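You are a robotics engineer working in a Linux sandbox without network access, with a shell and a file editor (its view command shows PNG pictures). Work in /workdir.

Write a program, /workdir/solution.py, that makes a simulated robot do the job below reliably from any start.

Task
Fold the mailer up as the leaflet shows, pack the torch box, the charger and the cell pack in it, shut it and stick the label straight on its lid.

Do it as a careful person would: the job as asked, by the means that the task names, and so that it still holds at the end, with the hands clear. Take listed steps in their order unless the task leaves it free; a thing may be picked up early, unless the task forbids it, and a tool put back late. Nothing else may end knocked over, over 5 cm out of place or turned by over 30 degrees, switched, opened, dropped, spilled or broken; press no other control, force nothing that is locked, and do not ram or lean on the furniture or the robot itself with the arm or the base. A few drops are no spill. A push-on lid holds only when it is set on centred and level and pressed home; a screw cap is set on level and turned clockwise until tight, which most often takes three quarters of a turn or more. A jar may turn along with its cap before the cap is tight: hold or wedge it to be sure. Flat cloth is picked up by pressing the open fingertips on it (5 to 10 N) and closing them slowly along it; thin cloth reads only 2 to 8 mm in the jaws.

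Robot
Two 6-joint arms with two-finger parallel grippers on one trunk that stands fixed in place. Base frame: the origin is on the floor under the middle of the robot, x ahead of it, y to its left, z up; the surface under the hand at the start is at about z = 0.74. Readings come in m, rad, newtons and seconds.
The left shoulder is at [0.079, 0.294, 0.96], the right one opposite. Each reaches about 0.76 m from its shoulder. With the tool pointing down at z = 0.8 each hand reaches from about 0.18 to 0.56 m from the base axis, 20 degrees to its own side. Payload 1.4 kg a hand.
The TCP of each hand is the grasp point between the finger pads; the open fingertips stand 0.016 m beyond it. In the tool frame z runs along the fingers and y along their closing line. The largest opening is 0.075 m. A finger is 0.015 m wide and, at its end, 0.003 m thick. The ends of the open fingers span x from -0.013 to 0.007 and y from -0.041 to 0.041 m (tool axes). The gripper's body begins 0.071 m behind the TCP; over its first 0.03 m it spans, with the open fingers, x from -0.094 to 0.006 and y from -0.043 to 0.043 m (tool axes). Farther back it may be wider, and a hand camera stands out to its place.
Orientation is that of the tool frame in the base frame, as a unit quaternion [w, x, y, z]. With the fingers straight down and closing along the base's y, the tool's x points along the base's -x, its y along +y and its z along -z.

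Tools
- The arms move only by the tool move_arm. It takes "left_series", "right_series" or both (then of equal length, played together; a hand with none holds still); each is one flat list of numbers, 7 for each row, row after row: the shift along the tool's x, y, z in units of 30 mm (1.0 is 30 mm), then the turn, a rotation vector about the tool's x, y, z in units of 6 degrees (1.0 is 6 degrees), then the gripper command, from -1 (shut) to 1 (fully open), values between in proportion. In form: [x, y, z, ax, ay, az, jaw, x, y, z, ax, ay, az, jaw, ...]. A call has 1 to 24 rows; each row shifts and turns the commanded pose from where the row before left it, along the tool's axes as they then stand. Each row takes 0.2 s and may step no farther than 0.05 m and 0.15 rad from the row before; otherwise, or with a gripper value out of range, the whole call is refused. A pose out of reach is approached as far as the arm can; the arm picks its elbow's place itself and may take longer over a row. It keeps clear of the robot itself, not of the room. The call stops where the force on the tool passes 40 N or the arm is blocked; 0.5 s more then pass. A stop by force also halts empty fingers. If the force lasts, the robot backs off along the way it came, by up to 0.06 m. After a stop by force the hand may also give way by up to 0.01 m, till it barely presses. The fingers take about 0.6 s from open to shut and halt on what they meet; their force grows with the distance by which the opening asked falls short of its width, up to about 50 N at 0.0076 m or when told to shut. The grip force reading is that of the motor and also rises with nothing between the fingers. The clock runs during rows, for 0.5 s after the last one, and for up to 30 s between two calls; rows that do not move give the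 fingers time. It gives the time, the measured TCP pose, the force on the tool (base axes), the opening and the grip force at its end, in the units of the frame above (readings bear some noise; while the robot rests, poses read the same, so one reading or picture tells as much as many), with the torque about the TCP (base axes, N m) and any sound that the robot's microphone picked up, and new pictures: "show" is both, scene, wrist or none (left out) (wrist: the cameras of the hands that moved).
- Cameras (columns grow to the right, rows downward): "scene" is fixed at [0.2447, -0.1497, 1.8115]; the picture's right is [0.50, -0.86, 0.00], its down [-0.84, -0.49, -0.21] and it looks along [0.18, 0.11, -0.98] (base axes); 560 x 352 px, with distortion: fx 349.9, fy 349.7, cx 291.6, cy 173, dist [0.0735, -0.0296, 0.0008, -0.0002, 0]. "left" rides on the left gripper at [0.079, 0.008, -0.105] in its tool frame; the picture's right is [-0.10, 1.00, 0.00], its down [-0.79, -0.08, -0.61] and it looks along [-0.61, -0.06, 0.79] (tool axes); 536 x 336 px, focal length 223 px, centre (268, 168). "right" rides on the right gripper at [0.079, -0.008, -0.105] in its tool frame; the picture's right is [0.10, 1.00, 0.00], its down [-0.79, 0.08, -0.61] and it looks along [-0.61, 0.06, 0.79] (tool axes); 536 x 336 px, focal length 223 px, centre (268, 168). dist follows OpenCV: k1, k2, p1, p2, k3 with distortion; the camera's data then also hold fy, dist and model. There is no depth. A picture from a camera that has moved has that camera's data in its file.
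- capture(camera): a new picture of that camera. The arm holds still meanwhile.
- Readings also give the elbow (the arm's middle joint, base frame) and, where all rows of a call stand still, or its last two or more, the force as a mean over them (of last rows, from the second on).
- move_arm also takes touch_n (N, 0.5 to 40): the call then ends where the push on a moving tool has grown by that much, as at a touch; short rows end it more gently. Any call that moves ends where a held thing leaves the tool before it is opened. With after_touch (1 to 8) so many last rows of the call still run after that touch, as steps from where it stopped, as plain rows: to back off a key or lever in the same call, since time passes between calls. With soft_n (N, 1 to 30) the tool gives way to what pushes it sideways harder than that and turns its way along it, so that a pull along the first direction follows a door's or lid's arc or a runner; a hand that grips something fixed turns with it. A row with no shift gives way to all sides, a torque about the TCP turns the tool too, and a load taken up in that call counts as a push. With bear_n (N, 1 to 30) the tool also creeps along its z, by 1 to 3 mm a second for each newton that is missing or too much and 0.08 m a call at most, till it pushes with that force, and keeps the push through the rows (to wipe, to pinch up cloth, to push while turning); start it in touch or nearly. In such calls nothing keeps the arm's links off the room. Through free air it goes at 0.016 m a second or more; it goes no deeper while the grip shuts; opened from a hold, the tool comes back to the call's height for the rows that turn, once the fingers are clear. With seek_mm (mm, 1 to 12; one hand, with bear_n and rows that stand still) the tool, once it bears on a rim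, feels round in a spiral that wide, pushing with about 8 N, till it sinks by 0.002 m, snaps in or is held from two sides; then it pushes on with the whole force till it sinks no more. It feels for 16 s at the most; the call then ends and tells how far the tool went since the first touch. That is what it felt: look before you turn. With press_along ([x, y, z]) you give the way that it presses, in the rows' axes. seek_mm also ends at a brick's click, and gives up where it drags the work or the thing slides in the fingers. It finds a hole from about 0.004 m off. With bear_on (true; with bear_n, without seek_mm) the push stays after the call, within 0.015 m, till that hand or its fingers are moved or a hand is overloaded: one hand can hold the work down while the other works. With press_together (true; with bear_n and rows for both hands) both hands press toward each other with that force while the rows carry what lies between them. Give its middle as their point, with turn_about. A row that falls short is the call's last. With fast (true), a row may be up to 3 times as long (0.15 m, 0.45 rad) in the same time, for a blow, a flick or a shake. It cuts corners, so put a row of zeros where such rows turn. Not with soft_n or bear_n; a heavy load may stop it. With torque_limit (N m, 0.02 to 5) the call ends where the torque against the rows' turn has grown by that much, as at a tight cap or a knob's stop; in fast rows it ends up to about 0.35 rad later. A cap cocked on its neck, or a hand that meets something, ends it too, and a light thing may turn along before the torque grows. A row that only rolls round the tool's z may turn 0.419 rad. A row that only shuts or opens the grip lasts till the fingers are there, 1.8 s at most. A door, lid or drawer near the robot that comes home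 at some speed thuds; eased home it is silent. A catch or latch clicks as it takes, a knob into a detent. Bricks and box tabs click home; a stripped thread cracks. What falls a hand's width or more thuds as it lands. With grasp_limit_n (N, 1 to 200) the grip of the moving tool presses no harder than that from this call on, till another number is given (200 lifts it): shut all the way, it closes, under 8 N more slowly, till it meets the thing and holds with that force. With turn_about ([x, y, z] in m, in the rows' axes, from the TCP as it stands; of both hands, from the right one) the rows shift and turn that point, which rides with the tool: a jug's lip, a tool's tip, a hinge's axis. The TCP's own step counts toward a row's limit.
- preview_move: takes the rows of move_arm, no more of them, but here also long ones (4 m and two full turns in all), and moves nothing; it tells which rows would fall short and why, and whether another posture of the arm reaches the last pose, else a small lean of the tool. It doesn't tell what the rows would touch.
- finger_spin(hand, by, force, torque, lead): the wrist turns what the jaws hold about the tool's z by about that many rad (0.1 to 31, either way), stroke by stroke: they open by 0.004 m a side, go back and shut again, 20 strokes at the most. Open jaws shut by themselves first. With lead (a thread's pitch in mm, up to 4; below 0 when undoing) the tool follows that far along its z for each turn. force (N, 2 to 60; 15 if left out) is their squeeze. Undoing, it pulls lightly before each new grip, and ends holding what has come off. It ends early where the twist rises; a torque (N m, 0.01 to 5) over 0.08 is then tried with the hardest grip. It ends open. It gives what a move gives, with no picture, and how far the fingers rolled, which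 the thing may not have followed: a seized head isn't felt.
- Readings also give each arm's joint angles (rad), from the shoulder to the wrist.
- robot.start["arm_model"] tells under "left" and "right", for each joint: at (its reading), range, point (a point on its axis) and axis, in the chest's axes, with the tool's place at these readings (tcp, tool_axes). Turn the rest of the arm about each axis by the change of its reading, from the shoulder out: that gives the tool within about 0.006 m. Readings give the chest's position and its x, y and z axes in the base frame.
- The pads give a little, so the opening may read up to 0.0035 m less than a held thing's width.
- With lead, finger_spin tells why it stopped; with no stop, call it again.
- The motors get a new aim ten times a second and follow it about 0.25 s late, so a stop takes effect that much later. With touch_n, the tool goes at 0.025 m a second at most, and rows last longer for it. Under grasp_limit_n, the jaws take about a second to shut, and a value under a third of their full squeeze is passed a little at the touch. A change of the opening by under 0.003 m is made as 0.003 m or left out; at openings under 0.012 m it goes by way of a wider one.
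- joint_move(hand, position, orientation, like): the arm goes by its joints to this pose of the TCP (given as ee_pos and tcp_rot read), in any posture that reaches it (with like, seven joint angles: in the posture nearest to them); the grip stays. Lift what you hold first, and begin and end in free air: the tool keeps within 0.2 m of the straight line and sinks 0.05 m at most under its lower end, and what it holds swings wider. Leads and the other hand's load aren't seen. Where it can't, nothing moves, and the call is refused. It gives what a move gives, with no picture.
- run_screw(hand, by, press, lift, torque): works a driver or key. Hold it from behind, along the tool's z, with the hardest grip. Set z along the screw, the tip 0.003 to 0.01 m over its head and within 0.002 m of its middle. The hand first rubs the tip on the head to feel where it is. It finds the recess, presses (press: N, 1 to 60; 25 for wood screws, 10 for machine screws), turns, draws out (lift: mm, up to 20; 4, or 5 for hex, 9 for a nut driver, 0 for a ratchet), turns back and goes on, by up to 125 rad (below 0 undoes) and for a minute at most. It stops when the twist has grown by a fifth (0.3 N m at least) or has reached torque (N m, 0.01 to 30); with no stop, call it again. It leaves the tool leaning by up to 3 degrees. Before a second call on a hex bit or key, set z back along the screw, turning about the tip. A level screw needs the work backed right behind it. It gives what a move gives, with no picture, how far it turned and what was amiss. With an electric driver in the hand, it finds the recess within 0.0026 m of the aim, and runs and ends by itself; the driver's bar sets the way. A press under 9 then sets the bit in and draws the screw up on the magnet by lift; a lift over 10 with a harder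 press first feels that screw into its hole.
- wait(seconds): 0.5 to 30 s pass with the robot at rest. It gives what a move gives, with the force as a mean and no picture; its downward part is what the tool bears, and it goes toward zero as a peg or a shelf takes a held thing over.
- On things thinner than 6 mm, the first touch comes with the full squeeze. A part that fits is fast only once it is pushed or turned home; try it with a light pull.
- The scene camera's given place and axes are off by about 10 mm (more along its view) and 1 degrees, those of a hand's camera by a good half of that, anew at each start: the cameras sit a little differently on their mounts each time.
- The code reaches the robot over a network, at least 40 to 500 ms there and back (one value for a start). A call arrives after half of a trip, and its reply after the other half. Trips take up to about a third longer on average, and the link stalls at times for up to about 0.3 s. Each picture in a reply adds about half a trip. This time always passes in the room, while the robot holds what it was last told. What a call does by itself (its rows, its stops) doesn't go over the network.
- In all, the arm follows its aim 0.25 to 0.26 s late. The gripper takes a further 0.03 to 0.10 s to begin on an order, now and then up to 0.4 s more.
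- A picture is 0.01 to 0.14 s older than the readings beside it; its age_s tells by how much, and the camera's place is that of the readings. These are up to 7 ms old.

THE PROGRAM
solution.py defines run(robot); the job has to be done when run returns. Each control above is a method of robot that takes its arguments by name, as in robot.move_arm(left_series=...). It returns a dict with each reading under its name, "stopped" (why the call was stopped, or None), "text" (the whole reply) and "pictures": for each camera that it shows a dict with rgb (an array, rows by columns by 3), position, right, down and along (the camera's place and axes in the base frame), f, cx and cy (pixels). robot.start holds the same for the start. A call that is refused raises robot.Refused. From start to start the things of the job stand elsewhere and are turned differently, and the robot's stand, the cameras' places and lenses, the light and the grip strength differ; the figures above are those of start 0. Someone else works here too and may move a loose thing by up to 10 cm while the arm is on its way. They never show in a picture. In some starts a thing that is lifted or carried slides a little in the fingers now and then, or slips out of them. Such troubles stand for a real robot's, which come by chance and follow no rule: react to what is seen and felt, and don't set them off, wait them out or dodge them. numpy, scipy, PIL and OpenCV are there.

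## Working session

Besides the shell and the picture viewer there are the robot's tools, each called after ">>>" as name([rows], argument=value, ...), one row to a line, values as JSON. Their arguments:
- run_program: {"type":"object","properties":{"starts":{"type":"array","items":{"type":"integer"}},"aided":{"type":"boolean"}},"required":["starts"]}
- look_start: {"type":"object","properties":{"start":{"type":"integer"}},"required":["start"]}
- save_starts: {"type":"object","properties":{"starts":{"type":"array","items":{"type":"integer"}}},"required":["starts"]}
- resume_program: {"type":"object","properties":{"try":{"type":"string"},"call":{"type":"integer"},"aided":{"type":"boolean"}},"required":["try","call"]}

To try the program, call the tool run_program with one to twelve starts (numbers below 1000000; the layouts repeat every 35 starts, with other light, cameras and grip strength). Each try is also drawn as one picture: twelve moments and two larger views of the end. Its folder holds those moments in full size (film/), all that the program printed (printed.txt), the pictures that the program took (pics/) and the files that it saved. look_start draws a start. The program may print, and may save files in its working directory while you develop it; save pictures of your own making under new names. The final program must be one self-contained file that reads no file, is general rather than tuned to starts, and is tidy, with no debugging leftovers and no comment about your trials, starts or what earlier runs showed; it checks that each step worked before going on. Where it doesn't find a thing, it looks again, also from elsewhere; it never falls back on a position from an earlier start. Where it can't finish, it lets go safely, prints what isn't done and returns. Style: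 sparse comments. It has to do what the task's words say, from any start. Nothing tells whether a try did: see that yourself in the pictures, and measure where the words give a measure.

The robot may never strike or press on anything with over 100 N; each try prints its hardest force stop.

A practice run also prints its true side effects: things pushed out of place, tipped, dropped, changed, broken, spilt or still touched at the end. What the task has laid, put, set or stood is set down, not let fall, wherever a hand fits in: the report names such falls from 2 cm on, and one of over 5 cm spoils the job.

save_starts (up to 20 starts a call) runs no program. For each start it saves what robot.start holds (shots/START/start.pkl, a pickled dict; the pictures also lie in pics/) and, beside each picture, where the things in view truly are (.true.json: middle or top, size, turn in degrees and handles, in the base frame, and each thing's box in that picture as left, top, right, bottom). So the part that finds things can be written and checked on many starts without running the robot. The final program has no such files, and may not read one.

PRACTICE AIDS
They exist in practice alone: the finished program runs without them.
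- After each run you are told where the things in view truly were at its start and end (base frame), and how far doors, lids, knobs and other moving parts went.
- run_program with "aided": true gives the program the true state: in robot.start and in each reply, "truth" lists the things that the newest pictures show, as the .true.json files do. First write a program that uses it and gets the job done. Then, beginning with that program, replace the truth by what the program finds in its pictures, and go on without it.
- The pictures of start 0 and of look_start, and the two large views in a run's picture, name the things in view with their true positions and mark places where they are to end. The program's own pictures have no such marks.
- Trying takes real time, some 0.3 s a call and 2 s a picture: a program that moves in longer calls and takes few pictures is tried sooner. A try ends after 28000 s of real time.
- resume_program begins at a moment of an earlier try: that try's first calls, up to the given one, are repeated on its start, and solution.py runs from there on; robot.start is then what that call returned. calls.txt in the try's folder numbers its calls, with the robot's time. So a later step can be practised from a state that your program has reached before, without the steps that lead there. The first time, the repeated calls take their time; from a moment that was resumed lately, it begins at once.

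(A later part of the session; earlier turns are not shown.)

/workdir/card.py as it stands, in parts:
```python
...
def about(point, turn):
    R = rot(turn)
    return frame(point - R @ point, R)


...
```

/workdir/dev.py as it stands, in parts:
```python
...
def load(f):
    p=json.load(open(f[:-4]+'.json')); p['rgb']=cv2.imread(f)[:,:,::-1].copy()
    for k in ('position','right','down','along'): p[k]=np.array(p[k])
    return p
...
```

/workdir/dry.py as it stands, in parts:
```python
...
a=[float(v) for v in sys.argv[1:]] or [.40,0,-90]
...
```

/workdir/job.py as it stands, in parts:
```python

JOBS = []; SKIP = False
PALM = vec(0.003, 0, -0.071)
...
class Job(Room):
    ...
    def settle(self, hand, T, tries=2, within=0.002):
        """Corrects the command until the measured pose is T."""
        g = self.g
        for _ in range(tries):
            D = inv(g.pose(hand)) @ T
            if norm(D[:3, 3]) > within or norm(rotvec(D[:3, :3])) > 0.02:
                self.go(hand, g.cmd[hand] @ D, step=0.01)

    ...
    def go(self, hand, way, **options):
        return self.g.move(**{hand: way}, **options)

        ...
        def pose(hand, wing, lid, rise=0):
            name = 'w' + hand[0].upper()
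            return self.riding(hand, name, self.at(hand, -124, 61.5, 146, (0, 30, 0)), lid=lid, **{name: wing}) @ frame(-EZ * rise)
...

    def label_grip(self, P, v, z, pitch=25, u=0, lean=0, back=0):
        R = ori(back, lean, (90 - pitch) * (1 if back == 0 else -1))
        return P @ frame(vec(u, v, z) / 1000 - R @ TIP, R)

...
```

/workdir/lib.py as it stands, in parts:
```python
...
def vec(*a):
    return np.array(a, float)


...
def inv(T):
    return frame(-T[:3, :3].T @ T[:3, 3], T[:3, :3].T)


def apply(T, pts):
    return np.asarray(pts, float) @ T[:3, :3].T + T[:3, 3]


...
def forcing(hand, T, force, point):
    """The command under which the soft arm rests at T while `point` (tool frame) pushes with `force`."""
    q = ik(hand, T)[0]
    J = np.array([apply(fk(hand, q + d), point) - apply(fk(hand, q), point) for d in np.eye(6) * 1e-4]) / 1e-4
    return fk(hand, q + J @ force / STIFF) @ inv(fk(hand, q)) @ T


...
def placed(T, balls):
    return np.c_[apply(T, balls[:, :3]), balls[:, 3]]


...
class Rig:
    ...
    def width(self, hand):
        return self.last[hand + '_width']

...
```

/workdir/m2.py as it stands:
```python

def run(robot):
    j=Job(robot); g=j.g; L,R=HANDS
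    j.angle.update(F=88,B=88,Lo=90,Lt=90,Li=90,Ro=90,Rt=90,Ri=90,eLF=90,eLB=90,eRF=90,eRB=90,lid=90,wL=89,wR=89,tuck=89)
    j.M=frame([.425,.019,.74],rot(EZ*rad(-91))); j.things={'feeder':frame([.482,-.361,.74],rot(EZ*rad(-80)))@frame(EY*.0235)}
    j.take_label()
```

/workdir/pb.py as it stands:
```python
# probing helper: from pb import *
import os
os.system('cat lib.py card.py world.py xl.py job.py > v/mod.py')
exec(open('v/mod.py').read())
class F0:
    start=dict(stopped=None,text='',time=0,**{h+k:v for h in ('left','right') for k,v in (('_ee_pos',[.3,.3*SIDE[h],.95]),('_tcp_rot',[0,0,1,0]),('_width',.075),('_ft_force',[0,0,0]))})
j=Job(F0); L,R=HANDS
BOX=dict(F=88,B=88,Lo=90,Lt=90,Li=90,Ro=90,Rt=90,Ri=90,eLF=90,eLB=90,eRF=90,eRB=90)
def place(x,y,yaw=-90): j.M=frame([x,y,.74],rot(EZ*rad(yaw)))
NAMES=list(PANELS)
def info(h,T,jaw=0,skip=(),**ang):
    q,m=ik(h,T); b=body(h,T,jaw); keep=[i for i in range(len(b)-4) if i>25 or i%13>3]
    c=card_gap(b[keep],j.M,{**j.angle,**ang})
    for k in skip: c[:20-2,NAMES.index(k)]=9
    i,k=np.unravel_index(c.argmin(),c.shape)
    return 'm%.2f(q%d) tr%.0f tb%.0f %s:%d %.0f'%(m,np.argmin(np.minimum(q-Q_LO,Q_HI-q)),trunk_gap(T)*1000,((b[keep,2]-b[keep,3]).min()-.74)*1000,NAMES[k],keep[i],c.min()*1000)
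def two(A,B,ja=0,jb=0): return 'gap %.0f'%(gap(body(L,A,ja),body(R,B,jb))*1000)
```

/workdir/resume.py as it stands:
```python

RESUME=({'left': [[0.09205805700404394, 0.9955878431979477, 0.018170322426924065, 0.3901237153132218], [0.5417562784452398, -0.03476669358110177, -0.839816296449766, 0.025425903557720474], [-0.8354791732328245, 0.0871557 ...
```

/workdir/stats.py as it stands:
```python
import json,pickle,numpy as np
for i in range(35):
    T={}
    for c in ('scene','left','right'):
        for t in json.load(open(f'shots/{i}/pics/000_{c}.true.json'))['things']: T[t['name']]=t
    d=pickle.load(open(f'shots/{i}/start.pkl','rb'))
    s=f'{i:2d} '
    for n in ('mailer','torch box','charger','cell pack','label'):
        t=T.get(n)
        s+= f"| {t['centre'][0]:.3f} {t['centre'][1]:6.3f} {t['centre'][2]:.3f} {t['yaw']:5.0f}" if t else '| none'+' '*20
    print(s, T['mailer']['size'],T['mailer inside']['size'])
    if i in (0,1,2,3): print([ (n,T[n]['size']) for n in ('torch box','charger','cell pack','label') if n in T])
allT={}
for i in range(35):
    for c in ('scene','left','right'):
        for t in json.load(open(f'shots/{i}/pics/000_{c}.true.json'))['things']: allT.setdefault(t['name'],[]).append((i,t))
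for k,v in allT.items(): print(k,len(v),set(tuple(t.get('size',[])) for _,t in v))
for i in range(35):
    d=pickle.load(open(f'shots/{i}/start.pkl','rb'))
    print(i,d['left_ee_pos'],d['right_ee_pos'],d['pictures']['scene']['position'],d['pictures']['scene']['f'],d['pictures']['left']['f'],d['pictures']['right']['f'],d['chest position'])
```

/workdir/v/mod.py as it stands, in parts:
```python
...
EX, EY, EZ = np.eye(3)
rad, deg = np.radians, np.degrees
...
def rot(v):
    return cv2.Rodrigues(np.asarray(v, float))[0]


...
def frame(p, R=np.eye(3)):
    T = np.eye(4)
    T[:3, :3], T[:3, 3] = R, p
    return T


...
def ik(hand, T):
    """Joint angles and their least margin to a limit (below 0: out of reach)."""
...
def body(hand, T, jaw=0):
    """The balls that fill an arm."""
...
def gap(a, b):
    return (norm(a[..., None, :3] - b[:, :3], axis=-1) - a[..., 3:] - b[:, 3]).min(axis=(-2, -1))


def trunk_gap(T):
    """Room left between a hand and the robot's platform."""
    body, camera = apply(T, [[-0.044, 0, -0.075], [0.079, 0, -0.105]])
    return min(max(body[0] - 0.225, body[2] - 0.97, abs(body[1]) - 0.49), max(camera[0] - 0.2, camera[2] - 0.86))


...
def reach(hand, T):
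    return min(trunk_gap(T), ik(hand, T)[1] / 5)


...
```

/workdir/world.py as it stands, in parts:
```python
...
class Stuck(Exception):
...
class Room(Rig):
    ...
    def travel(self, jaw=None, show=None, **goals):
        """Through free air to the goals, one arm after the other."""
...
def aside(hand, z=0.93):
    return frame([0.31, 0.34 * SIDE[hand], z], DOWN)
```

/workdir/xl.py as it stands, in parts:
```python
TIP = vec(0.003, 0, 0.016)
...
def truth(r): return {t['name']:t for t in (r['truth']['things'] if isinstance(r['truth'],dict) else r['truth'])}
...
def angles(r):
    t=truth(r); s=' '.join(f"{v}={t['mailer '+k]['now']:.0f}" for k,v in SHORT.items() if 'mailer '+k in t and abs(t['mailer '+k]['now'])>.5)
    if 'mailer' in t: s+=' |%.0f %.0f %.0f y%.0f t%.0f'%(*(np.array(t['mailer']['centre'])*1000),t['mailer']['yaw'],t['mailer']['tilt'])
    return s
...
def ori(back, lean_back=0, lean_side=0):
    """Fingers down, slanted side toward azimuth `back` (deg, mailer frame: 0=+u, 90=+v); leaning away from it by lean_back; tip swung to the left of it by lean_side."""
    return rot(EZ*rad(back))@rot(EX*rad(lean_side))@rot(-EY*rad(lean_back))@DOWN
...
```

View /workdir/v/m.png

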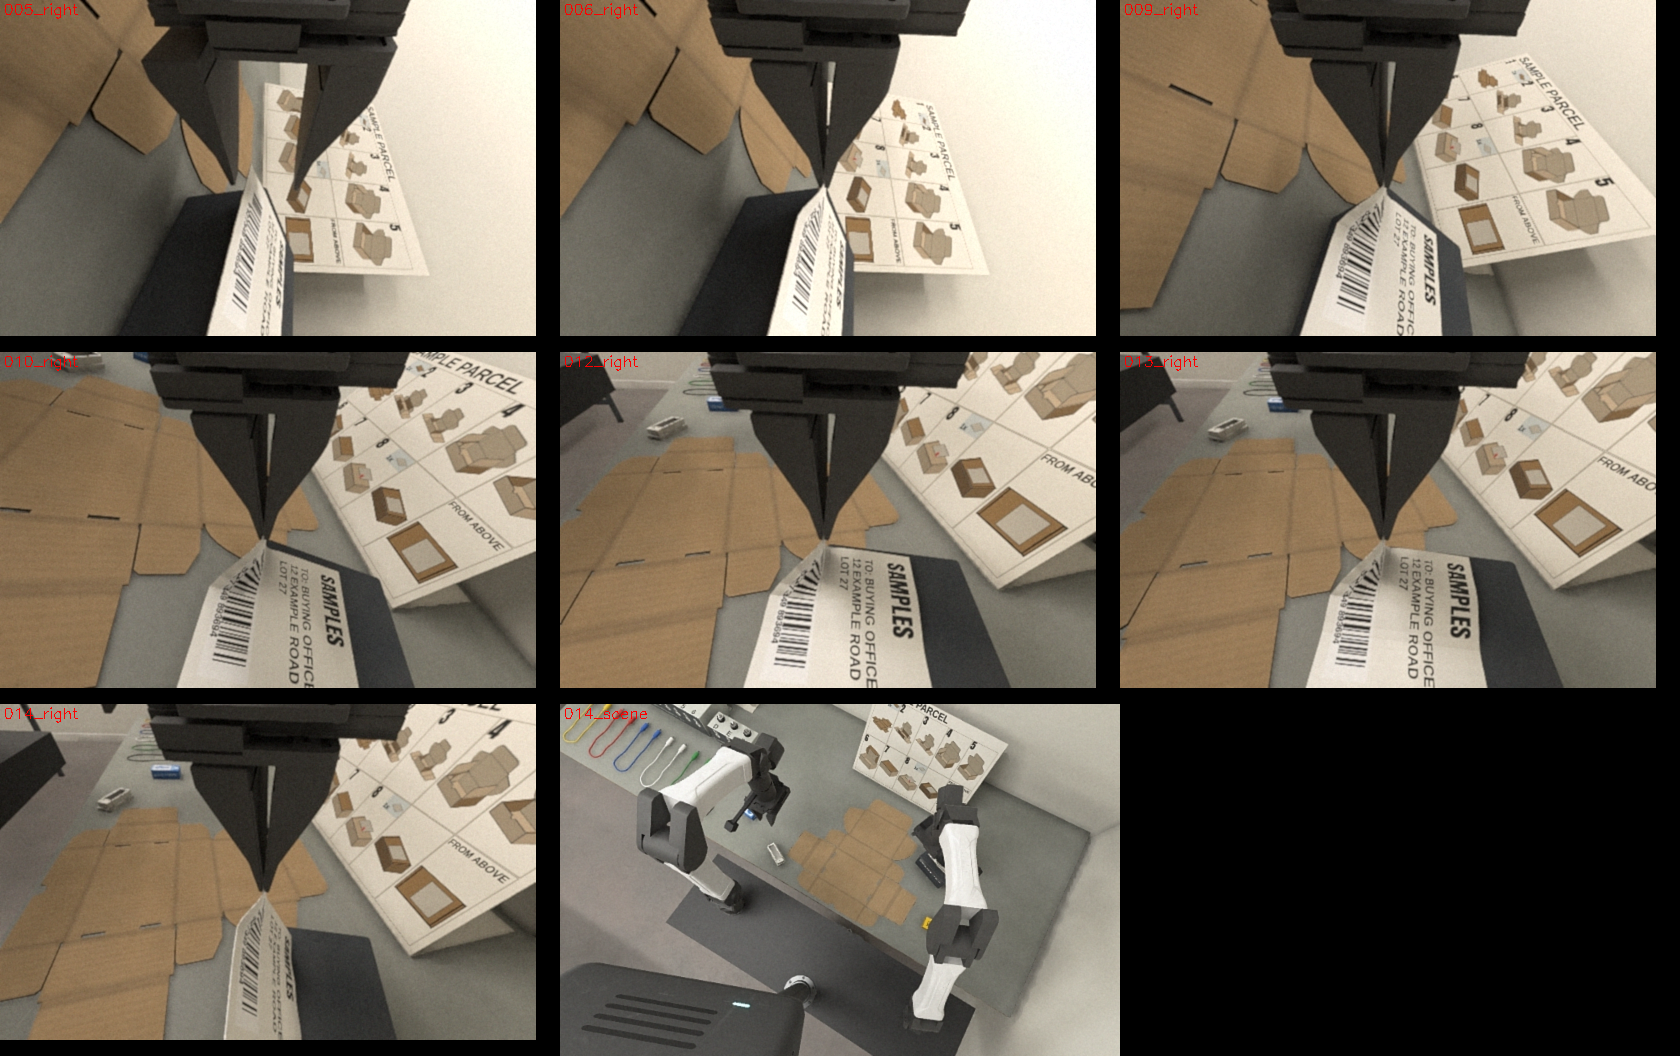

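View /workdir/runs/095_start9/film.png

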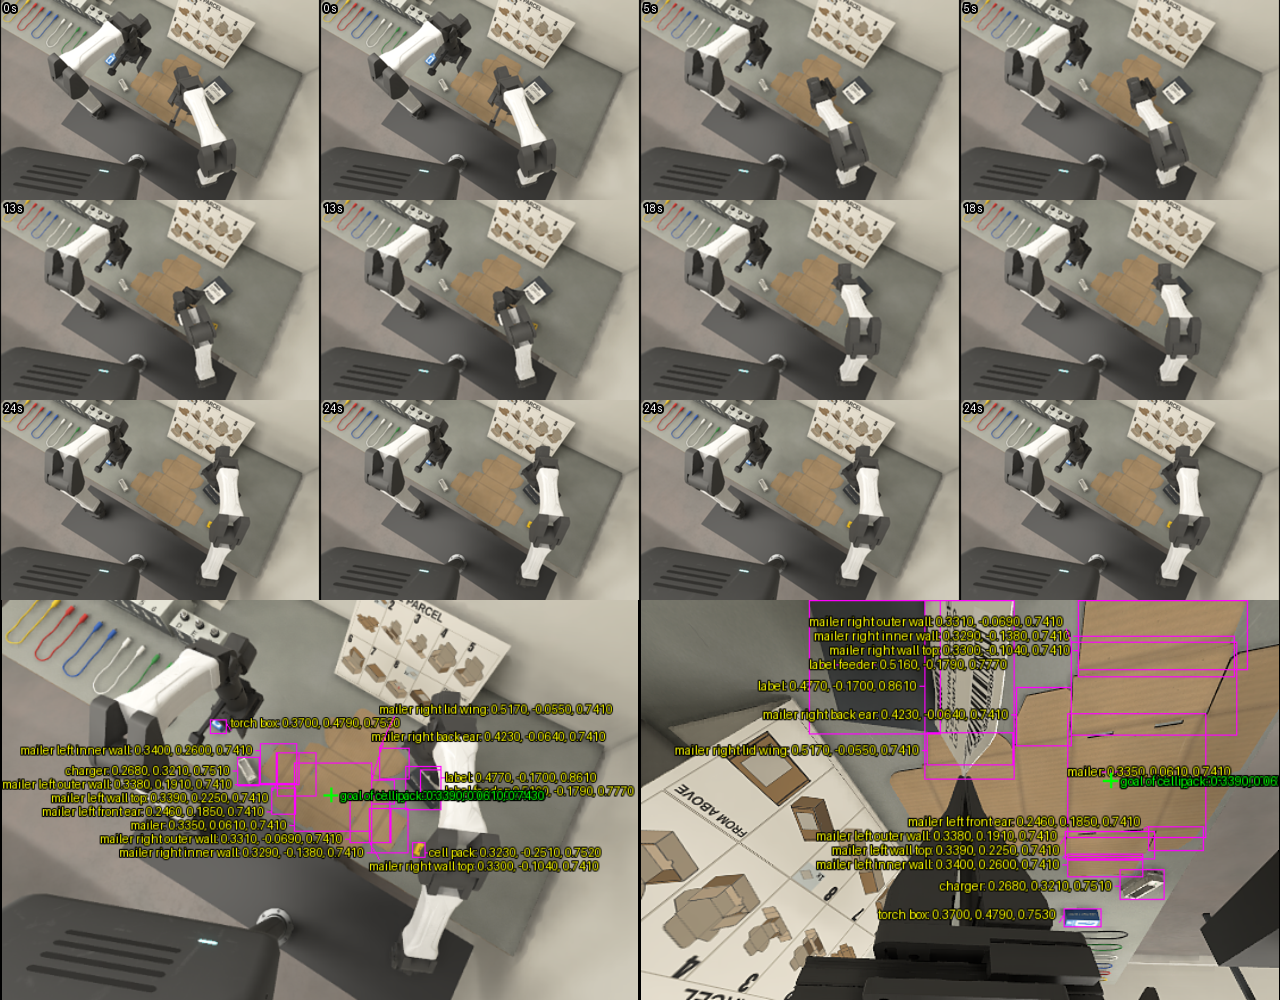

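```bash
cd /workdir; python stats.py | head -40; cat > v/p.py <<'E'
from pb import *
import json
def lp(P,d,pitch,u,lean,back,z=75): return j.label_grip(P, -16 - d * np.cos(rad(pitch)), z + d * np.sin(rad(pitch)), pitch,u,lean,back)
for x,y in ((.425,.02),(.44,-.05),(.44,.1)):
  for back,u in ((180,-34),(0,34)):
    for lean in (-25,0,25):
        place(x,y); P=j.M@frame([.02,0,0])
        print(x,y,back,lean,[ '%d:%.2f/%.0f'%(p,ik(R,lp(P,24,p,u,lean,back,64))[1],1000*trunk_gap(lp(P,24,p,u,lean,back,64))) for p in (20,30,45,60,80)])
E
cp v/p.py p_.py; python p_.py; rm p_.py
```

```text
 0 | 0.419  0.027 0.741   -66| 0.417  0.414 0.753  -135| 0.429  0.304 0.751    -2| 0.340 -0.338 0.752   -29| 0.506 -0.351 0.815   -66 [0.196, 0.123, 0.003] [0.152, 0.096]
[('torch box', [0.04, 0.072, 0.026]), ('charger', [0.032, 0.08, 0.022]), ('cell pack', [0.036, 0.052, 0.024]), ('label', [0.095, 0.095, 0.0])]
 1 | 0.411  0.055 0.741   -83| 0.312  0.351 0.753   141| 0.607  0.314 0.751   164| 0.317 -0.252 0.752   -79| 0.479 -0.366 0.815   -77 [0.196, 0.123, 0.003] [0.152, 0.096]
[('torch box', [0.04, 0.072, 0.026]), ('charger', [0.032, 0.08, 0.022]), ('cell pack', [0.036, 0.052, 0.024]), ('label', [0.095, 0.095, 0.0])]
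 2 | 0.336  0.163 0.741  -119| 0.293  0.424 0.753    32| 0.584  0.303 0.751  -155| 0.312 -0.197 0.752   -94| 0.456 -0.188 0.815  -117 [0.196, 0.123, 0.003] [0.152, 0.096]
[('torch box', [0.04, 0.072, 0.026]), ('charger', [0.032, 0.08, 0.022]), ('cell pack', [0.036, 0.052, 0.024]), ('label', [0.095, 0.095, 0.0])]
 3 | 0.362  0.150 0.741   -92| 0.518  0.392 0.753  -113| 0.264  0.378 0.751    -3| 0.292 -0.135 0.752   -99| 0.488 -0.214 0.815   -67 [0.196, 0.123, 0.003] [0.152, 0.096]
[('torch box', [0.04, 0.072, 0.026]), ('charger', [0.032, 0.08, 0.022]), ('cell pack', [0.036, 0.052, 0.024]), ('label', [0.095, 0.095, 0.0])]
 4 | 0.496  0.150 0.741   121| 0.302  0.296 0.753   -10| 0.577  0.391 0.751   -52| 0.285 -0.137 0.752    34| 0.506 -0.225 0.815   -78 [0.196, 0.123, 0.003] [0.152, 0.096]
 5 | 0.380  0.109 0.741   -73| 0.342  0.415 0.753   -30| 0.345  0.532 0.751    94| 0.269 -0.132 0.752  -117| 0.538 -0.218 0.815   -92 [0.196, 0.123, 0.003] [0.152, 0.096]
 6 | 0.436 -0.074 0.741    82| 0.387  0.301 0.753   -88| 0.542  0.238 0.751    -8| 0.426 -0.411 0.752    -3| 0.532 -0.384 0.815   -57 [0.196, 0.123, 0.003] [0.152, 0.096]
 7 | 0.445  0.086 0.741  -103| 0.595  0.380 0.753  -136| 0.378  0.364 0.751   -20| 0.411 -0.438 0.752   168| 0.649 -0.372 0.815   -94 [0.196, 0.123, 0.003] [0.152, 0.096]
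 8 | 0.306  0.085 0.741   -89| 0.360  0.394 0.753  -136| 0.475  0.293 0.751  -142| 0.406 -0.118 0.752   115| 0.318 -0.386 0.815   -84 [0.196, 0.123, 0.003] [0.152, 0.096]
 9 | 0.335  0.061 0.741   -92| 0.370  0.479 0.753   -96| 0.268  0.321 0.751   -28| 0.323 -0.251 0.752  -175| 0.483 -0.166 0.815  -111 [0.196, 0.123, 0.003] [0.152, 0.096]
10 | 0.285  0.095 0.741   -91| 0.400  0.493 0.753    12| 0.520  0.380 0.751   -40| 0.265 -0.315 0.752   119| 0.544 -0.272 0.815   -62 [0.196, 0.123, 0.003] [0.152, 0.096]
11 | 0.429  0.041 0.741    -9| 0.506  0.418 0.753   -31| 0.261  0.222 0.751   -99| 0.256 -0.198 0.752   -74| 0.375 -0.282 0.815   -53 [0.196, 0.123, 0.003] [0.152, 0.096]
12 | 0.386 -0.015 0.741  -125| 0.362  0.207 0.753   105| 0.484  0.337 0.751    22| 0.343 -0.346 0.752  -154| 0.567 -0.434 0.815   -69 [0.196, 0.123, 0.003] [0.152, 0.096]
13 | 0.369 -0.047 0.741  -113| 0.593  0.089 0.753    47| 0.482  0.303 0.751   114| 0.375 -0.295 0.752  -172| 0.622 -0.339 0.815  -105 [0.196, 0.123, 0.003] [0.152, 0.096]
14 | 0.439  0.128 0.741  -116| 0.403  0.392 0.753   126| 0.535  0.434 0.751   -81| 0.340 -0.338 0.752   174| 0.472 -0.310 0.815   -77 [0.196, 0.123, 0.003] [0.152, 0.096]
15 | 0.263 -0.079 0.741   -82| 0.545  0.182 0.753    -3| 0.263  0.305 0.751   -11| 0.227 -0.404 0.752  -120| 0.446 -0.323 0.815  -117 [0.196, 0.123, 0.003] [0.152, 0.096]
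16 | 0.432 -0.056 0.741   -93| 0.324  0.273 0.753  -104| 0.564  0.192 0.751  -156| 0.305 -0.296 0.752   119| 0.512 -0.317 0.815   -92 [0.196, 0.123, 0.003] [0.152, 0.096]
17 | 0.375  0.008 0.741  -106| 0.353  0.310 0.753    34| 0.646  0.305 0.751  -141| 0.312 -0.443 0.752   -22| 0.475 -0.364 0.815   -88 [0.196, 0.123, 0.003] [0.152, 0.096]
18 | 0.443  0.072 0.741   -90| 0.426  0.403 0.753   162| 0.600  0.338 0.751  -118| 0.365 -0.263 0.752    63| 0.650 -0.271 0.815   -91 [0.196, 0.123, 0.003] [0.152, 0.096]
19 | 0.356  0.036 0.741  -102| 0.516  0.382 0.753  -170| 0.561  0.253 0.751   -41| 0.366 -0.346 0.752   161| 0.600 -0.276 0.815   -64 [0.196, 0.123, 0.003] [0.152, 0.096]
20 | 0.411  0.075 0.741  -109| 0.438  0.394 0.753   127| 0.570  0.343 0.751    39| 0.391 -0.290 0.752   170| 0.633 -0.290 0.815   -75 [0.196, 0.123, 0.003] [0.152, 0.096]
21 | 0.473 -0.128 0.741   -32| 0.411  0.169 0.753   -30| 0.525  0.283 0.751  -117| 0.376 -0.330 0.752    97| 0.557 -0.385 0.815   -63 [0.196, 0.123, 0.003] [0.152, 0.096]
22 | 0.443  0.151 0.741   -86| 0.313  0.396 0.753     9| 0.406  0.528 0.751   101| 0.351 -0.099 0.752   -84| 0.591 -0.223 0.815   -88 [0.196, 0.123, 0.003] [0.152, 0.096]
23 | 0.400  0.000 0.741   -78| 0.366  0.321 0.753    62| 0.657  0.221 0.751    20| 0.410 -0.389 0.752   132| 0.560 -0.304 0.815  -121 [0.196, 0.123, 0.003] [0.152, 0.096]
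24 | 0.369 -0.032 0.741   -81| 0.560  0.340 0.753  -120| 0.346  0.305 0.751   153| 0.392 -0.453 0.752    84| 0.541 -0.419 0.815   -82 [0.196, 0.123, 0.003] [0.152, 0.096]
25 | 0.407 -0.080 0.741  -115| 0.319  0.243 0.753  -158| 0.519  0.248 0.751   146| 0.353 -0.361 0.752   170| 0.462 -0.406 0.815  -101 [0.196, 0.123, 0.003] [0.152, 0.096]
26 | 0.377  0.129 0.741   -98| 0.485  0.444 0.753    34| 0.560  0.304 0.751   133| 0.507 -0.459 0.752   107| 0.482 -0.297 0.815   -98 [0.196, 0.123, 0.003] [0.152, 0.096]
27 | 0.466  0.104 0.741   -80| 0.672  0.360 0.753   -74| 0.380  0.397 0.751  -151| 0.490 -0.269 0.752     3| 0.632 -0.164 0.815   -73 [0.196, 0.123, 0.003] [0.152, 0.096]
28 | 0.341  0.147 0.741   -66| 0.294  0.414 0.753    56| 0.465  0.434 0.751   147| 0.371 -0.276 0.752    17| 0.483 -0.224 0.815   -73 [0.196, 0.123, 0.003] [0.152, 0.096]
29 | 0.450  0.014 0.741    -1| 0.375  0.447 0.753   -31| 0.524  0.383 0.751  -166| 0.271 -0.166 0.752   -99| 0.436 -0.250 0.815   -90 [0.196, 0.123, 0.003] [0.152, 0.096]
30 | 0.409  0.148 0.741   -97| 0.331  0.424 0.753   -79| 0.572  0.350 0.751    95| 0.336 -0.206 0.752   104| 0.587 -0.102 0.815  -101 [0.196, 0.123, 0.003] [0.152, 0.096]
31 | 0.265  0.117 0.741   -83| 0.315  0.471 0.753  -140| 0.402  0.433 0.751   151| 0.234 -0.168 0.752   101| 0.363 -0.217 0.815   -53 [0.196, 0.123, 0.003] [0.152, 0.096]
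32 | 0.530  0.175 0.741   121| 0.393  0.468 0.753   -72| 0.498  0.554 0.751   100| 0.414 -0.220 0.752    -4| 0.556 -0.176 0.815   -56 [0.196, 0.123, 0.003] [0.152, 0.096]
33 | 0.470  0.081 0.741    48| 0.384  0.396 0.753  -162| 0.507  0.382 0.751   -53| 0.460 -0.192 0.752   169| 0.619 -0.222 0.815   -68 [0.196, 0.123, 0.003] [0.152, 0.096]
34 | 0.403  0.088 0.741   -77| 0.482  0.350 0.753   175| 0.337  0.410 0.751   134| 0.340 -0.140 0.752   -23| 0.517 -0.201 0.815  -118 [0.196, 0.123, 0.003] [0.152, 0.096]
mailer 105 {(0.196, 0.123, 0.003)}
0.425 0.02 180 -25 ['20:0.18/53', '30:0.17/65', '45:0.10/92', '60:-0.09/126', '80:-0.27/169']
0.425 0.02 180 0 ['20:0.48/73', '30:0.62/83', '45:0.79/103', '60:0.57/127', '80:0.22/164']
0.425 0.02 180 25 ['20:0.36/65', '30:0.70/75', '45:0.86/95', '60:1.07/121', '80:0.70/162']
0.425 0.02 0 -25 ['20:-0.16/53', '30:0.19/65', '45:0.10/92', '60:0.05/126', '80:0.04/169']
0.425 0.02 0 0 ['20:0.04/73', '30:-0.08/83', '45:-0.16/103', '60:-0.17/127', '80:-0.11/164']
0.425 0.02 0 25 ['20:-0.90/65', '30:-0.81/75', '45:-0.67/95', '60:-0.54/121', '80:-0.36/162']
0.44 -0.05 180 -25 ['20:0.28/68', '30:0.43/80', '45:0.47/107', '60:0.30/141', '80:-0.08/184']
0.44 -0.05 180 0 ['20:0.57/88', '30:0.70/98', '45:0.92/118', '60:0.87/142', '80:0.46/179']
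0.44 -0.05 180 25 ['20:0.13/80', '30:0.51/90', '45:0.65/110', '60:0.88/136', '80:0.87/177']
0.44 -0.05 0 -25 ['20:-0.27/68', '30:0.16/80', '45:0.27/107', '60:0.25/141', '80:0.25/184']
0.44 -0.05 0 0 ['20:0.03/88', '30:0.11/98', '45:0.04/118', '60:0.03/142', '80:0.07/179']
0.44 -0.05 0 25 ['20:-0.43/80', '30:-0.47/90', '45:-0.42/110', '60:-0.33/136', '80:-0.19/177']
0.44 0.1 180 -25 ['20:-0.34/68', '30:-0.33/80', '45:-0.39/107', '60:-0.51/141', '80:-0.72/184']
0.44 0.1 180 0 ['20:0.46/88', '30:0.48/98', '45:0.31/118', '60:0.11/142', '80:-0.21/179']
0.44 0.1 180 25 ['20:0.63/80', '30:0.94/90', '45:0.91/110', '60:0.68/136', '80:0.31/177']
0.44 0.1 0 -25 ['20:0.14/68', '30:0.10/80', '45:-0.02/107', '60:-0.09/141', '80:-0.12/184']
0.44 0.1 0 0 ['20:-0.05/88', '30:-0.19/98', '45:-0.28/118', '60:-0.29/142', '80:-0.24/179']
0.44 0.1 0 25 ['20:-1.08/80', '30:-0.94/90', '45:-0.79/110', '60:-0.64/136', '80:-0.46/177']Exception ignored on flushing sys.stdout:
BrokenPipeError: [Errno 32] Broken pipe
```

```bash
cd /workdir; cat > pr.sh <<'E'
#!/bin/bash
# runs stdin as a probe
cat > p_.py; python p_.py; rm -f p_.py
E
chmod +x pr.sh; ./pr.sh <<'E'
from pb import *
import json,glob
def lp(P,d,pitch,u,lean,back,z=75): return j.label_grip(P, -16 - d * np.cos(rad(pitch)), z + d * np.sin(rad(pitch)), pitch,u,lean,back)
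def things(n):
    out={}
    for f in glob.glob(f'shots/{n}/pics/*.true.json'):
        t=json.load(open(f)); t=t['things'] if isinstance(t,dict) else t
        out.update({a['name']:a for a in t})
    return out
for n in range(35):
    t=things(n)['label']; P=frame([*t['centre'][:2],.74],rot(EZ*rad(t['yaw'])))
    res=[]
    for gp,top in ((18,88),(18,70),(30,70)):
        m,l=max((min(reach(R,lp(P,d,p,-34,l,180)) for d,p in ((45,gp),(23,gp),(24,45),(24,top),(60,top)))-abs(l-10)*1e-4,l) for l in range(-20,46,5))
        res.append('%4.0f(%3d)'%(m*1000,l))
    print(n,t['centre'][:2],t['yaw'],*res)
E
```

```text
0 [0.506, -0.351] -66.0   -3(  5)   -3(  5)   34(-20)
1 [0.479, -0.366] -77.0    7( 15)    7( 15)   28(  5)
2 [0.456, -0.188] -117.0   89( 15)   89( 15)  103( 20)
3 [0.488, -0.214] -67.0   23( 30)   23( 30)   59(-20)
4 [0.506, -0.225] -78.0   36(-20)   36(-20)  100(-20)
5 [0.538, -0.218] -92.0   35(  5)   96(-15)  124(  0)
6 [0.532, -0.384] -57.0  -18(-15)  -22(-20)  -22(-20)
7 [0.649, -0.372] -94.0  -68( 10)   49( 10)   49( 10)
8 [0.318, -0.386] -84.0 -138( 25) -138( 25)  -66(  5)
9 [0.483, -0.166] -111.0   83( 15)  110( 10)  127( 20)
10 [0.544, -0.272] -62.0   19(  5)   19(  5)   60(-20)
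11 [0.375, -0.282] -53.0 -121(  5) -121(  5)  -50( -5)
12 [0.567, -0.434] -69.0    9(-15)    5(-20)    7(-20)
13 [0.622, -0.339] -105.0  -15( 45)   69( 10)   94( 40)
14 [0.472, -0.31] -77.0    2( 25)    2( 25)   34(-20)
15 [0.446, -0.323] -117.0   71(  0)   71(  0)   88(-20)
16 [0.512, -0.317] -92.0   49(-20)   49(-20)  108(-20)
17 [0.475, -0.364] -88.0    8( 30)    8( 30)   49(-20)
18 [0.65, -0.271] -91.0  -63( 35)   52( 25)   52( 25)
19 [0.6, -0.276] -64.0   29( -5)   35(  0)   59(-20)
20 [0.633, -0.29] -75.0  -20(-20)   60( 10)   87(-15)
21 [0.557, -0.385] -63.0    3(-15)   -1(-15)    5(-20)
22 [0.591, -0.223] -88.0    4( 40)   74( -5)  114( 20)
23 [0.56, -0.304] -121.0   48( 25)  103( 10)  136( 20)
24 [0.541, -0.419] -82.0   30( 10)   27( 10)   71(-20)
25 [0.462, -0.406] -101.0   12( 45)   12( 45)   69(-20)
26 [0.482, -0.297] -98.0   58(-15)   90(-20)  107(-15)
27 [0.632, -0.164] -73.0  -62( 10)   56( 10)   56( 10)
28 [0.483, -0.224] -73.0   15( 40)   15( 40)   69(-20)
29 [0.436, -0.25] -90.0   45(-15)   45(-15)   62(-10)
30 [0.587, -0.102] -101.0   38( 45)   80( 25)  120( 40)
31 [0.363, -0.217] -53.0 -107( 20) -107( 20)  -37( 15)
32 [0.556, -0.176] -56.0   33( 10)   35( 10)   77(-20)
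33 [0.619, -0.222] -68.0  -14(-10)   59( 10)   94(-20)
34 [0.517, -0.201] -118.0   73( 20)  112( 15)  152( 20)
```

```bash
cd /workdir; python - <<'E'
s=open('job.py').read()
i=s.index('    def label_grip(')
s=s[:i]+'''    def label_grip(self, P, bend, pitch, lean, jaw=0, back=0):
        """The pose whose lower finger lies under the near left corner of a label at P, turned up by `bend`."""
        b, p, R = rad(bend), rad(pitch), ori(180, lean, pitch - 90)
        tip = vec(-30, -16 - 31.7 * np.cos(b), 31.7 * np.sin(b)) + (13 - back) * vec(0, np.cos(p), -np.sin(p)) + jaw / 2 * vec(0, np.sin(p), np.cos(p))
        return P @ frame(tip / 1000 - R @ TIP, R), jaw / 1000

    def say(self, P, tag):
        g, R = self, 'right'
        t = truth(g.last).get('label', {})
        print(tag, np.round(apply(inv(P) @ g.pose(R), TIP) * 1000), 'c', np.round(apply(inv(P) @ g.cmd[R], TIP) * 1000), 'F', np.round(P[:3, :3].T @ g.force(R)), '%.4f' % g.width(R), [t.get(k) for k in ('centre', 'yaw', 'tilt', 'foot_top_z')], angles(g.last).split('|')[-1])
        return t

    def take_label(self):
        g, R = self.g, 'right'
        P = self.things['feeder'] @ frame([0, -0.0235, 0.075])

        def ease(pitch, lean, top):
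            way = [(-25, pitch, 45, 20), (-25, pitch, 45), (pitch, pitch, 0), (top, top, 0), (top, top, 0, 50)]
            return min(0.04, *(reach(R, self.label_grip(P, b, p, lean, *a)[0]) for b, p, *a in way)) - 1e-4 * (abs(lean - 10) + abs(pitch - 35) + 4 * (88 - top))
        pitch, lean, top = max(((p, a, t) for p in (25, 35, 45, 55, 65, 72) for a in range(-10, 35, 10) for t in (88, 80, 72)), key=lambda o: ease(*o))
        print('label', pitch, lean, top, ease(pitch, lean, top))
        at = lambda *a: self.label_grip(P, a[0], a[1], lean, *a[2:])
        jaw = 18 + 13 * np.tan(rad(pitch)) + 12 / np.cos(rad(pitch))
        jaw = min(jaw, 75)
        g.travel(left=aside('left'), right=at(-14, pitch, jaw, 30)[0], jaw=jaw / 1000)
        self.settle(R, at(-14, pitch, jaw, 30)[0])
        off = g.cmd[R] @ inv(at(-14, pitch, jaw, 30)[0])
        shifted = lambda *way: [(off @ T, w) for T, w in (at(*a) for a in way)]
        self.go(R, shifted((-14, pitch, jaw)), step=0.01, rest=1, show='wrist'); self.say(P, 'around')
        self.go(R, shifted(*[(b, pitch, jaw) for b in np.linspace(0, pitch, 4)]), step=0.005, rest=1, show='wrist'); self.say(P, 'lifted')
        self.go(R, shifted(*[(pitch, pitch, w) for w in np.linspace(jaw, 0, 7)]), step=0.005, rest=3, grasp_limit_n=40, show='wrist'); self.say(P, 'grip')
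        for p, force in [(p, f) for p in (60, 72, 80, 88) for f in (3, 6) if pitch <= p <= top]:
            T = off @ at(p, p)[0]
            self.go(R, forcing(R, T, vec(*(P[:3, :3] @ vec(0, -np.cos(rad(p)), np.sin(rad(p))))) * force, TIP), step=0.008, rest=2, show='wrist')
            if self.say(P, (p, force)).get('tilt', 0) > 8:
                break
        else:
            raise Stuck('label')
        self.go(R, frame(EZ * 0.04) @ g.pose(R), step=0.008, show='wrist'); self.say(P, 'up')
        self.go(R, frame(EZ * 0.03) @ g.cmd[R], step=0.008, show='both'); self.say(P, 'free')
        self.label_lean = lean

    def lay_label(self):
        g, L, R = self.g, 'left', 'right'
        P = self.M @ frame([0.02, 0.002, 0.0645])
        lean = self.label_lean
        self.load[R] = placed(inv(self.label_grip(P, 0, 0, lean)[0]) @ P, vec(*[[u, v, 0, 0.008] for u in (-0.045, 0, 0.045) for v in (-0.045, 0, 0.045)]))

        def slope(a, rise=0, pitch=22):
            far = about(apply(P, [0, 0.0475, 0]), -P[:3, 0] * rad(a))
            return frame(EZ * rise / 1000) @ far @ self.label_grip(P, pitch - a, pitch - a, lean)[0]
        g.travel(left=self.at(L, -120, -40, 200, (0, 30, 0)), jaw=0)
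        g.travel(right=slope(22, 40), show='both'); self.say(P, 'above')
        self.settle(R, slope(22, 40))
        off = g.cmd[R] @ inv(slope(22, 40))
        self.go(R, off @ slope(22, 15), step=0.01, show='both'); self.say(P, 'near')
        self.go(R, off @ slope(22, 0), step=0.004, show='wrist'); self.say(P, 'touch')
        self.go(R, [off @ slope(a) for a in (15, 8, 2)], step=0.004, rest=2, show='both'); self.say(P, 'laid')
        self.load[R] = np.zeros((0, 4))
        press = lambda u, v, z, f=0: forcing(L, self.at(L, 20 + u, 2 + v, z, (60, 20, 0)), -EZ * f, TIP)
        g.travel(left=press(-25, 28, 100))
        self.go(L, [press(-25, 28, 75), press(-25, 28, 64), press(-25, 28, 64, 10)], step=0.008, rest=2, show='both'); self.say(P, 'held')
        T = off @ slope(2)
        up = frame(EZ * 0.006)
        self.go(R, (up @ T, 0.014), rest=3, show='wrist'); self.say(P, 'open')
        self.go(R, frame(-P[:3, 1] * 0.04) @ up @ T, step=0.005, show='wrist'); self.say(P, 'out')
        self.go(R, frame(-P[:3, 1] * 0.05 + EZ * 0.04) @ up @ T, step=0.01, show='wrist'); self.say(P, 'away')
        self.go(L, [press(-25, 28, 64), press(-25, 28, 80)], step=0.01, show='both'); self.say(P, 'free')
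        g.travel(right=aside(R))
        for u, v in ((0, 32), (32, 32), (32, 0), (0, 0), (-32, 0), (-32, -32), (0, -32), (32, -32)):
            self.go(L, [press(u, v, 80), press(u, v, 64), press(u, v, 64, 10), press(u, v, 64, 10), press(u, v, 64), press(u, v, 80)], step=0.012)
        g.travel(left=aside(L), show='both'); self.say(P, 'end')
'''
s=s.replace("JOBS = []; SKIP = False","JOBS = []")
open('job.py','w').write(s)
E
grep -n SKIP *.py | grep -v solution; echo "    j.lay_label()" >> m2.py; python res.py 089_start1 284; ./mk.sh lib.py card.py world.py xl.py job.py m2.py resume.py; sed -i "s/if self.say(P, (p, force)).get('tilt', 0) > 8/if self.say(P, (p, force)).get('tilt', 99) > 8/" job.py;  ./mk.sh lib.py card.py world.py xl.py job.py m2.py resume.py; CARD=1 ANG="dict(lid=90,B=88,wL=85,wR=85,tuck=90,F=88,Lo=90,Lt=90,Li=90,Ro=90,Rt=90,Ri=90)" python dry.py .425 .019 -91
```

```text
737.2 737.2
built
built
calls 30!! call 16 ['lay_label:929'] {'gap': -0.005, 'card': 'lfp/lid=-8 lfm/lid=-8'} {}
!! call 17 ['lay_label:932'] {'gap': -0.005} {}
!! call 18 ['lay_label:933'] {'gap': -0.001} {}
!! call 20 ['lay_label:935'] {'card': 'lfm/lid=-8 lfp/lid=-8'} {}
!! call 22 ['lay_label:938'] {'card': 'lfp/lid=-8 lfm/lid=-7'} {}
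!! call 23 ['lay_label:938'] {'card': 'lfp/lid=-6 lfm/lid=-6'} {}
!! call 24 ['lay_label:938'] {'card': 'lfp/lid=-7 lfm/lid=-7'} {}
!! call 25 ['lay_label:938'] {'card': 'lfm/lid=-6 lfp/lid=-6'} {}
!! call 26 ['lay_label:938'] {'card': 'lfm/lid=-7 lfp/lid=-7'} {}
!! call 27 ['lay_label:938'] {'card': 'lfp/tuck=-8 lfp/lid=-7 lfm/F=-5 lfm/lid=-5'} {}
!! call 28 ['lay_label:938'] {'card': 'lfp/tuck=-8 lfm/lid=-7 lfm/F=-7 lfp/lid=-7'} {}
!! call 29 ['lay_label:938'] {'card': 'lfp/tuck=-7 lfm/lid=-7 lfm/tuck=-7 lfp/lid=-7'} {}
```

```bash
cd /workdir; ./pr.sh <<'E'
from pb import *
place(.425,.019,-91); j.angle=dict(BOX,lid=90,wL=89,wR=89,tuck=89)
P=j.M@frame([.02,.002,.0645])
res=[]
for lean in (0,10,20):
  T=j.label_grip(P,20,20,lean)[0]
  res=[]
  for u,v in ((-32,32),(0,32),(-32,0)):
    for back in (0,45,90,135,180):
      for lb in (0,15,30,45):
        for ls in (-45,-30,-15,0,15,30):
            A=j.at(L,20+u,2+v,64,(back,lb,ls)); q,m=ik(L,A)
            if m>.15: res.append((round(gap(body(L,A,0),body(R,T,.014))*1000),round(m,2),u,v,back,lb,ls))
  print(lean,sorted(res)[::-1][:6], [r for r in sorted(res)[::-1] if abs(r[5])+abs(r[6])<=30][:3])
E
```

```text
0 [(59, np.float64(0.22), -32, 32, 90, 0, -15), (59, np.float64(0.2), 0, 32, 45, 15, -15), (59, np.float64(0.16), -32, 32, 45, 15, -30), (58, np.float64(0.44), -32, 32, 45, 30, -45), (57, np.float64(0.37), -32, 32, 0, 45, -15), (57, np.float64(0.33), 0, 32, 0, 45, -15)] [(59, np.float64(0.22), -32, 32, 90, 0, -15), (59, np.float64(0.2), 0, 32, 45, 15, -15), (56, np.float64(0.22), 0, 32, 0, 15, 0)]
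10 [(59, np.float64(0.44), -32, 32, 45, 30, -45), (59, np.float64(0.32), 0, 32, 90, 0, -30), (59, np.float64(0.22), -32, 32, 90, 0, -15), (59, np.float64(0.2), 0, 32, 45, 15, -15), (59, np.float64(0.16), -32, 32, 45, 15, -30), (58, np.float64(0.41), 0, 32, 45, 30, -45)] [(59, np.float64(0.32), 0, 32, 90, 0, -30), (59, np.float64(0.22), -32, 32, 90, 0, -15), (59, np.float64(0.2), 0, 32, 45, 15, -15)]
20 [(59, np.float64(0.5), -32, 32, 90, 0, -45), (59, np.float64(0.44), -32, 32, 45, 30, -45), (59, np.float64(0.38), -32, 32, 90, 0, -30), (59, np.float64(0.32), 0, 32, 90, 0, -30), (59, np.float64(0.22), -32, 32, 90, 0, -15), (59, np.float64(0.2), 0, 32, 45, 15, -15)] [(59, np.float64(0.38), -32, 32, 90, 0, -30), (59, np.float64(0.32), 0, 32, 90, 0, -30), (59, np.float64(0.22), -32, 32, 90, 0, -15)]
```

```bash
cd /workdir; sed -i "s/self.at(L, 20 + u, 2 + v, z, (60, 20, 0))/self.at(L, 20 + u, 2 + v, z, (90, 5, -28))/" job.py;  ./mk.sh lib.py card.py world.py xl.py job.py m2.py resume.py; ANG="dict(lid=90,B=88,wL=85,wR=85,tuck=90,F=88,Lo=90,Lt=90,Li=90,Ro=90,Rt=90,Ri=90)" python dry.py .425 .019 -91
```

```text
built
calls 30
```

>>> resume_program(try="089_start1", call=284, aided=true)

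```text
start 1: the program ran to its end; ended at 848 s after 32 calls; force stops 0; side effects: none; picture: runs/096_start1/film.png
truly, at the start (base frame, m): mailer middle [0.411, 0.055, 0.741], turned -83.0 degrees; torch box middle [0.312, 0.351, 0.753], turned 141.0 degrees; mailer inside top [0.415, 0.055, 0.743], turned -83.0 degrees; charger middle [0.607, 0.314, 0.751], turned 164.0 degrees; cell pack middle [0.317, -0.252, 0.752], turned -79.0 degrees; label middle [0.479, -0.366, 0.815], turned -77.0 degrees; mailer right front ear middle [0.334, -0.078, 0.741], turned to -0.0 degrees (shut 90.0, open 0.0); mailer right wall top middle [0.43, -0.109, 0.741], turned to 0.0 degrees (shut 90.0, open 0.0); mailer right inner wall middle [0.434, -0.143, 0.741], turned to 0.0 degrees (shut 90.0, open 0.0); mailer right outer wall middle [0.426, -0.075, 0.741], turned to 0.0 degrees (shut 90.0, open 0.0); mailer left front ear middle [0.306, 0.166, 0.741], turned to -0.0 degrees (shut 90.0, open 0.0); mailer front wall middle [0.319, 0.044, 0.741], turned to 0.0 degrees (shut 90.0, open 0.0); mailer left outer wall middle [0.396, 0.184, 0.741], turned to 0.0 degrees (shut 90.0, open 0.0); mailer left wall top middle [0.392, 0.218, 0.741], turned to 0.0 degrees (shut 90.0, open 0.0); mailer left inner wall middle [0.388, 0.252, 0.741], turned to 0.0 degrees (shut 90.0, open 0.0); mailer right back ear middle [0.517, -0.056, 0.741], turned to 0.0 degrees (shut 90.0, open 0.0)
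truly, at the end (base frame, m): label middle [0.434, -0.012, 0.804], turned -91.0 degrees; label feeder middle [0.517, -0.355, 0.777], turned -80.0 degrees; mailer left wall top middle [0.428, 0.116, 0.805], turned to 88.3 degrees (shut 90.0, open 0.0); black lead middle [0.374, 0.545, 0.743]; mailer left outer wall middle [0.428, 0.119, 0.773], turned to 89.6 degrees (shut 90.0, open 0.0); mailer left inner wall middle [0.427, 0.112, 0.774], turned to 91.1 degrees (shut 90.0, open 0.0); mailer left lid wing middle [0.428, 0.108, 0.779], turned to 88.9 degrees (shut 90.0, open 0.0); black plug middle [0.486, 0.517, 0.746], turned -90.0 degrees; mailer right wall top middle [0.423, -0.075, 0.805], turned to 89.9 degrees (shut 90.0, open 0.0); mailer right outer wall middle [0.423, -0.078, 0.773], turned to 89.6 degrees (shut 90.0, open 0.0); mailer right inner wall middle [0.423, -0.071, 0.774], turned to 89.4 degrees (shut 90.0, open 0.0); mailer right lid wing middle [0.423, -0.067, 0.779], turned to 89.0 degrees (shut 90.0, open 0.0); black plug middle [0.486, 0.573, 0.746], turned -90.0 degrees; mailer front wall middle [0.363, 0.022, 0.773], turned to 89.2 degrees (shut 90.0, open 0.0); mailer lid middle [0.425, 0.02, 0.802], turned to 91.0 degrees (shut 90.0, open 0.0); green plug middle [0.486, 0.632, 0.746], turned -90.0 degrees
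truly, parts that move: mailer right front ear turns from 90 (shut) to 0 (open) degrees: -0 at the start, -0 to -0 on the way, -0 at the end; mailer right wall top turns from 90 (shut) to 0 (open) degrees: 0 at the start, 0 to 89.9 on the way, 89.9 at the end; mailer right inner wall turns from 90 (shut) to 0 (open) degrees: 0 at the start, 0 to 89.4 on the way, 89.4 at the end; mailer right outer wall turns from 90 (shut) to 0 (open) degrees: 0 at the start, 0 to 89.6 on the way, 89.6 at the end; mailer left front ear turns from 90 (shut) to 0 (open) degrees: -0 at the start, -0 to -0 on the way, -0 at the end; mailer front wall turns from 90 (shut) to 0 (open) degrees: 0 at the start, 0 to 89.2 on the way, 89.2 at the end; mailer left outer wall turns from 90 (shut) to 0 (open) degrees: 0 at the start, 0 to 89.6 on the way, 89.6 at the end; mailer left wall top turns from 90 (shut) to 0 (open) degrees: 0 at the start, 0 to 88.3 on the way, 88.3 at the end
=89 Rt=90 Ro=90 F=89 B=91 lid=91 tuck=89 wR=89
grip [-29. -26.  20.] c [-29. -34.  10.] F [-0.  0.  3.] 0.0004 [[0.485, -0.361, 0.824], -80.0, 0, [0.814, 0.835]] Ri=89 Rt=90 Ro=90 F=89 B=91 lid=91 tuck=89 wR=89
(60, 3) [-29. -19.  24.] c [-27. -26.  20.] F [-1. -1.  0.] 0.0004 [[0.485, -0.362, 0.832], -80.0, 10, [0.814, 0.85]] Ri=89 Rt=90 Ro=90 F=89 B=91 lid=91 tuck=89 wR=89
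up [-28. -20.  59.] c [-29. -19.  64.] F [-1. -0. -2.] 0.0004 [[0.48, -0.363, 0.85], -80.0, 41, [0.815, 0.884]] Ri=89 Rt=90 Ro=90 F=89 B=91 lid=91 tuck=89 wR=89
free [-28. -20.  90.] c [-29. -19.  94.] F [-0. -1. -1.] 0.0004 [[0.468, -0.365, 0.869], -84.0, 67, [0.823, 0.915]] Li=91 Lt=88 Ri=89 Rt=90 Ro=90 F=89 B=91 lid=91 tuck=89 wR=89
above [-31. -27.  74.] c [-30. -29.  71.] F [ 1. -1.  1.] 0.0004 [[0.426, -0.01, 0.846], -97.0, 46, [0.81, 0.883]] Li=91 Lt=88 Lo=90 Ri=89 Rt=90 Ro=90 F=89 B=91 lid=91 tuck=89 wR=89
near [-30. -29.  45.] c [-29. -30.  43.] F [-0.  0.  0.] 0.0004 [[0.432, -0.012, 0.825], -93.0, 24, [0.806, 0.845]] Li=91 Lt=88 Ri=89 Rt=90 Ro=90 F=89 B=91 lid=91 tuck=89 wR=89
touch [-29. -28.  29.] c [-29. -30.  28.] F [ 2. -1.  2.] 0.0004 [[0.434, -0.012, 0.818], -91.0, 11, [0.806, 0.83]] Li=91 Lt=88 Ri=89 Rt=90 Ro=90 F=89 B=91 lid=91 tuck=89 wR=89
laid [-30. -31.  17.] c [-29. -34.   6.] F [ 2. -0.  1.] 0.0004 [[0.434, -0.012, 0.81], -91.0, 2, [0.803, 0.817]] Li=91 Lt=88 Ri=89 Rt=90 Ro=90 F=89 B=91 lid=91 tuck=89 wR=89
held [-30. -31.  16.] c [-29. -34.   6.] F [ 1. -1.  1.] 0.0004 [[0.434, -0.012, 0.809], -91.0, 2, [0.802, 0.816]] Li=91 Lt=88 Lo=90 Ri=89 Rt=90 Ro=90 F=89 B=91 lid=91 tuck=89 wL=89 wR=89
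open [-30. -29.  21.] c [-29. -34.  12.] F [-0.  1.  1.] 0.0143 [[0.434, -0.012, 0.808], -91.0, 2, [0.802, 0.814]] Li=91 Lt=88 Lo=90 Ri=89 Rt=90 Ro=90 F=89 B=91 lid=91 tuck=89 wL=89 wR=89
out [-32. -67.  20.] c [-29. -74.  12.] F [-1.  3.  0.] 0.0143 [[0.434, -0.012, 0.805], -91.0, 2, [0.802, 0.807]] 425 20 741 y-91 t0
away [-28. -81.  50.] c [-29. -84.  52.] F [-2.  1. -2.] 0.0143 [[0.434, -0.012, 0.805], -91.0, 2, [0.802, 0.807]] Li=91 Lt=88 Lo=90 Ri=89 Rt=90 Ro=90 F=89 B=91 lid=91 tuck=89 wL=89 wR=89
free [-28. -81.  50.] c [-29. -84.  52.] F [-1.  0. -1.] 0.0143 [[0.434, -0.012, 0.804], -91.0, 2, [0.802, 0.806]] Li=91 Lt=88 Lo=90 Ri=89 Rt=90 Ro=90 F=89 B=91 lid=91 tuck=89 wL=89 wR=89
end [ 342. -112.  109.] c [ 341. -114.  110.] F [ 0.  0. -1.] 0.0143 [[0.434, -0.012, 0.804], -91.0, 2, [0.802, 0.806]] Li=91 Lt=88 Lo=90 Ri=89 Rt=90 Ro=90 F=89 lid=91 tuck=89 wL=89 wR=89
```

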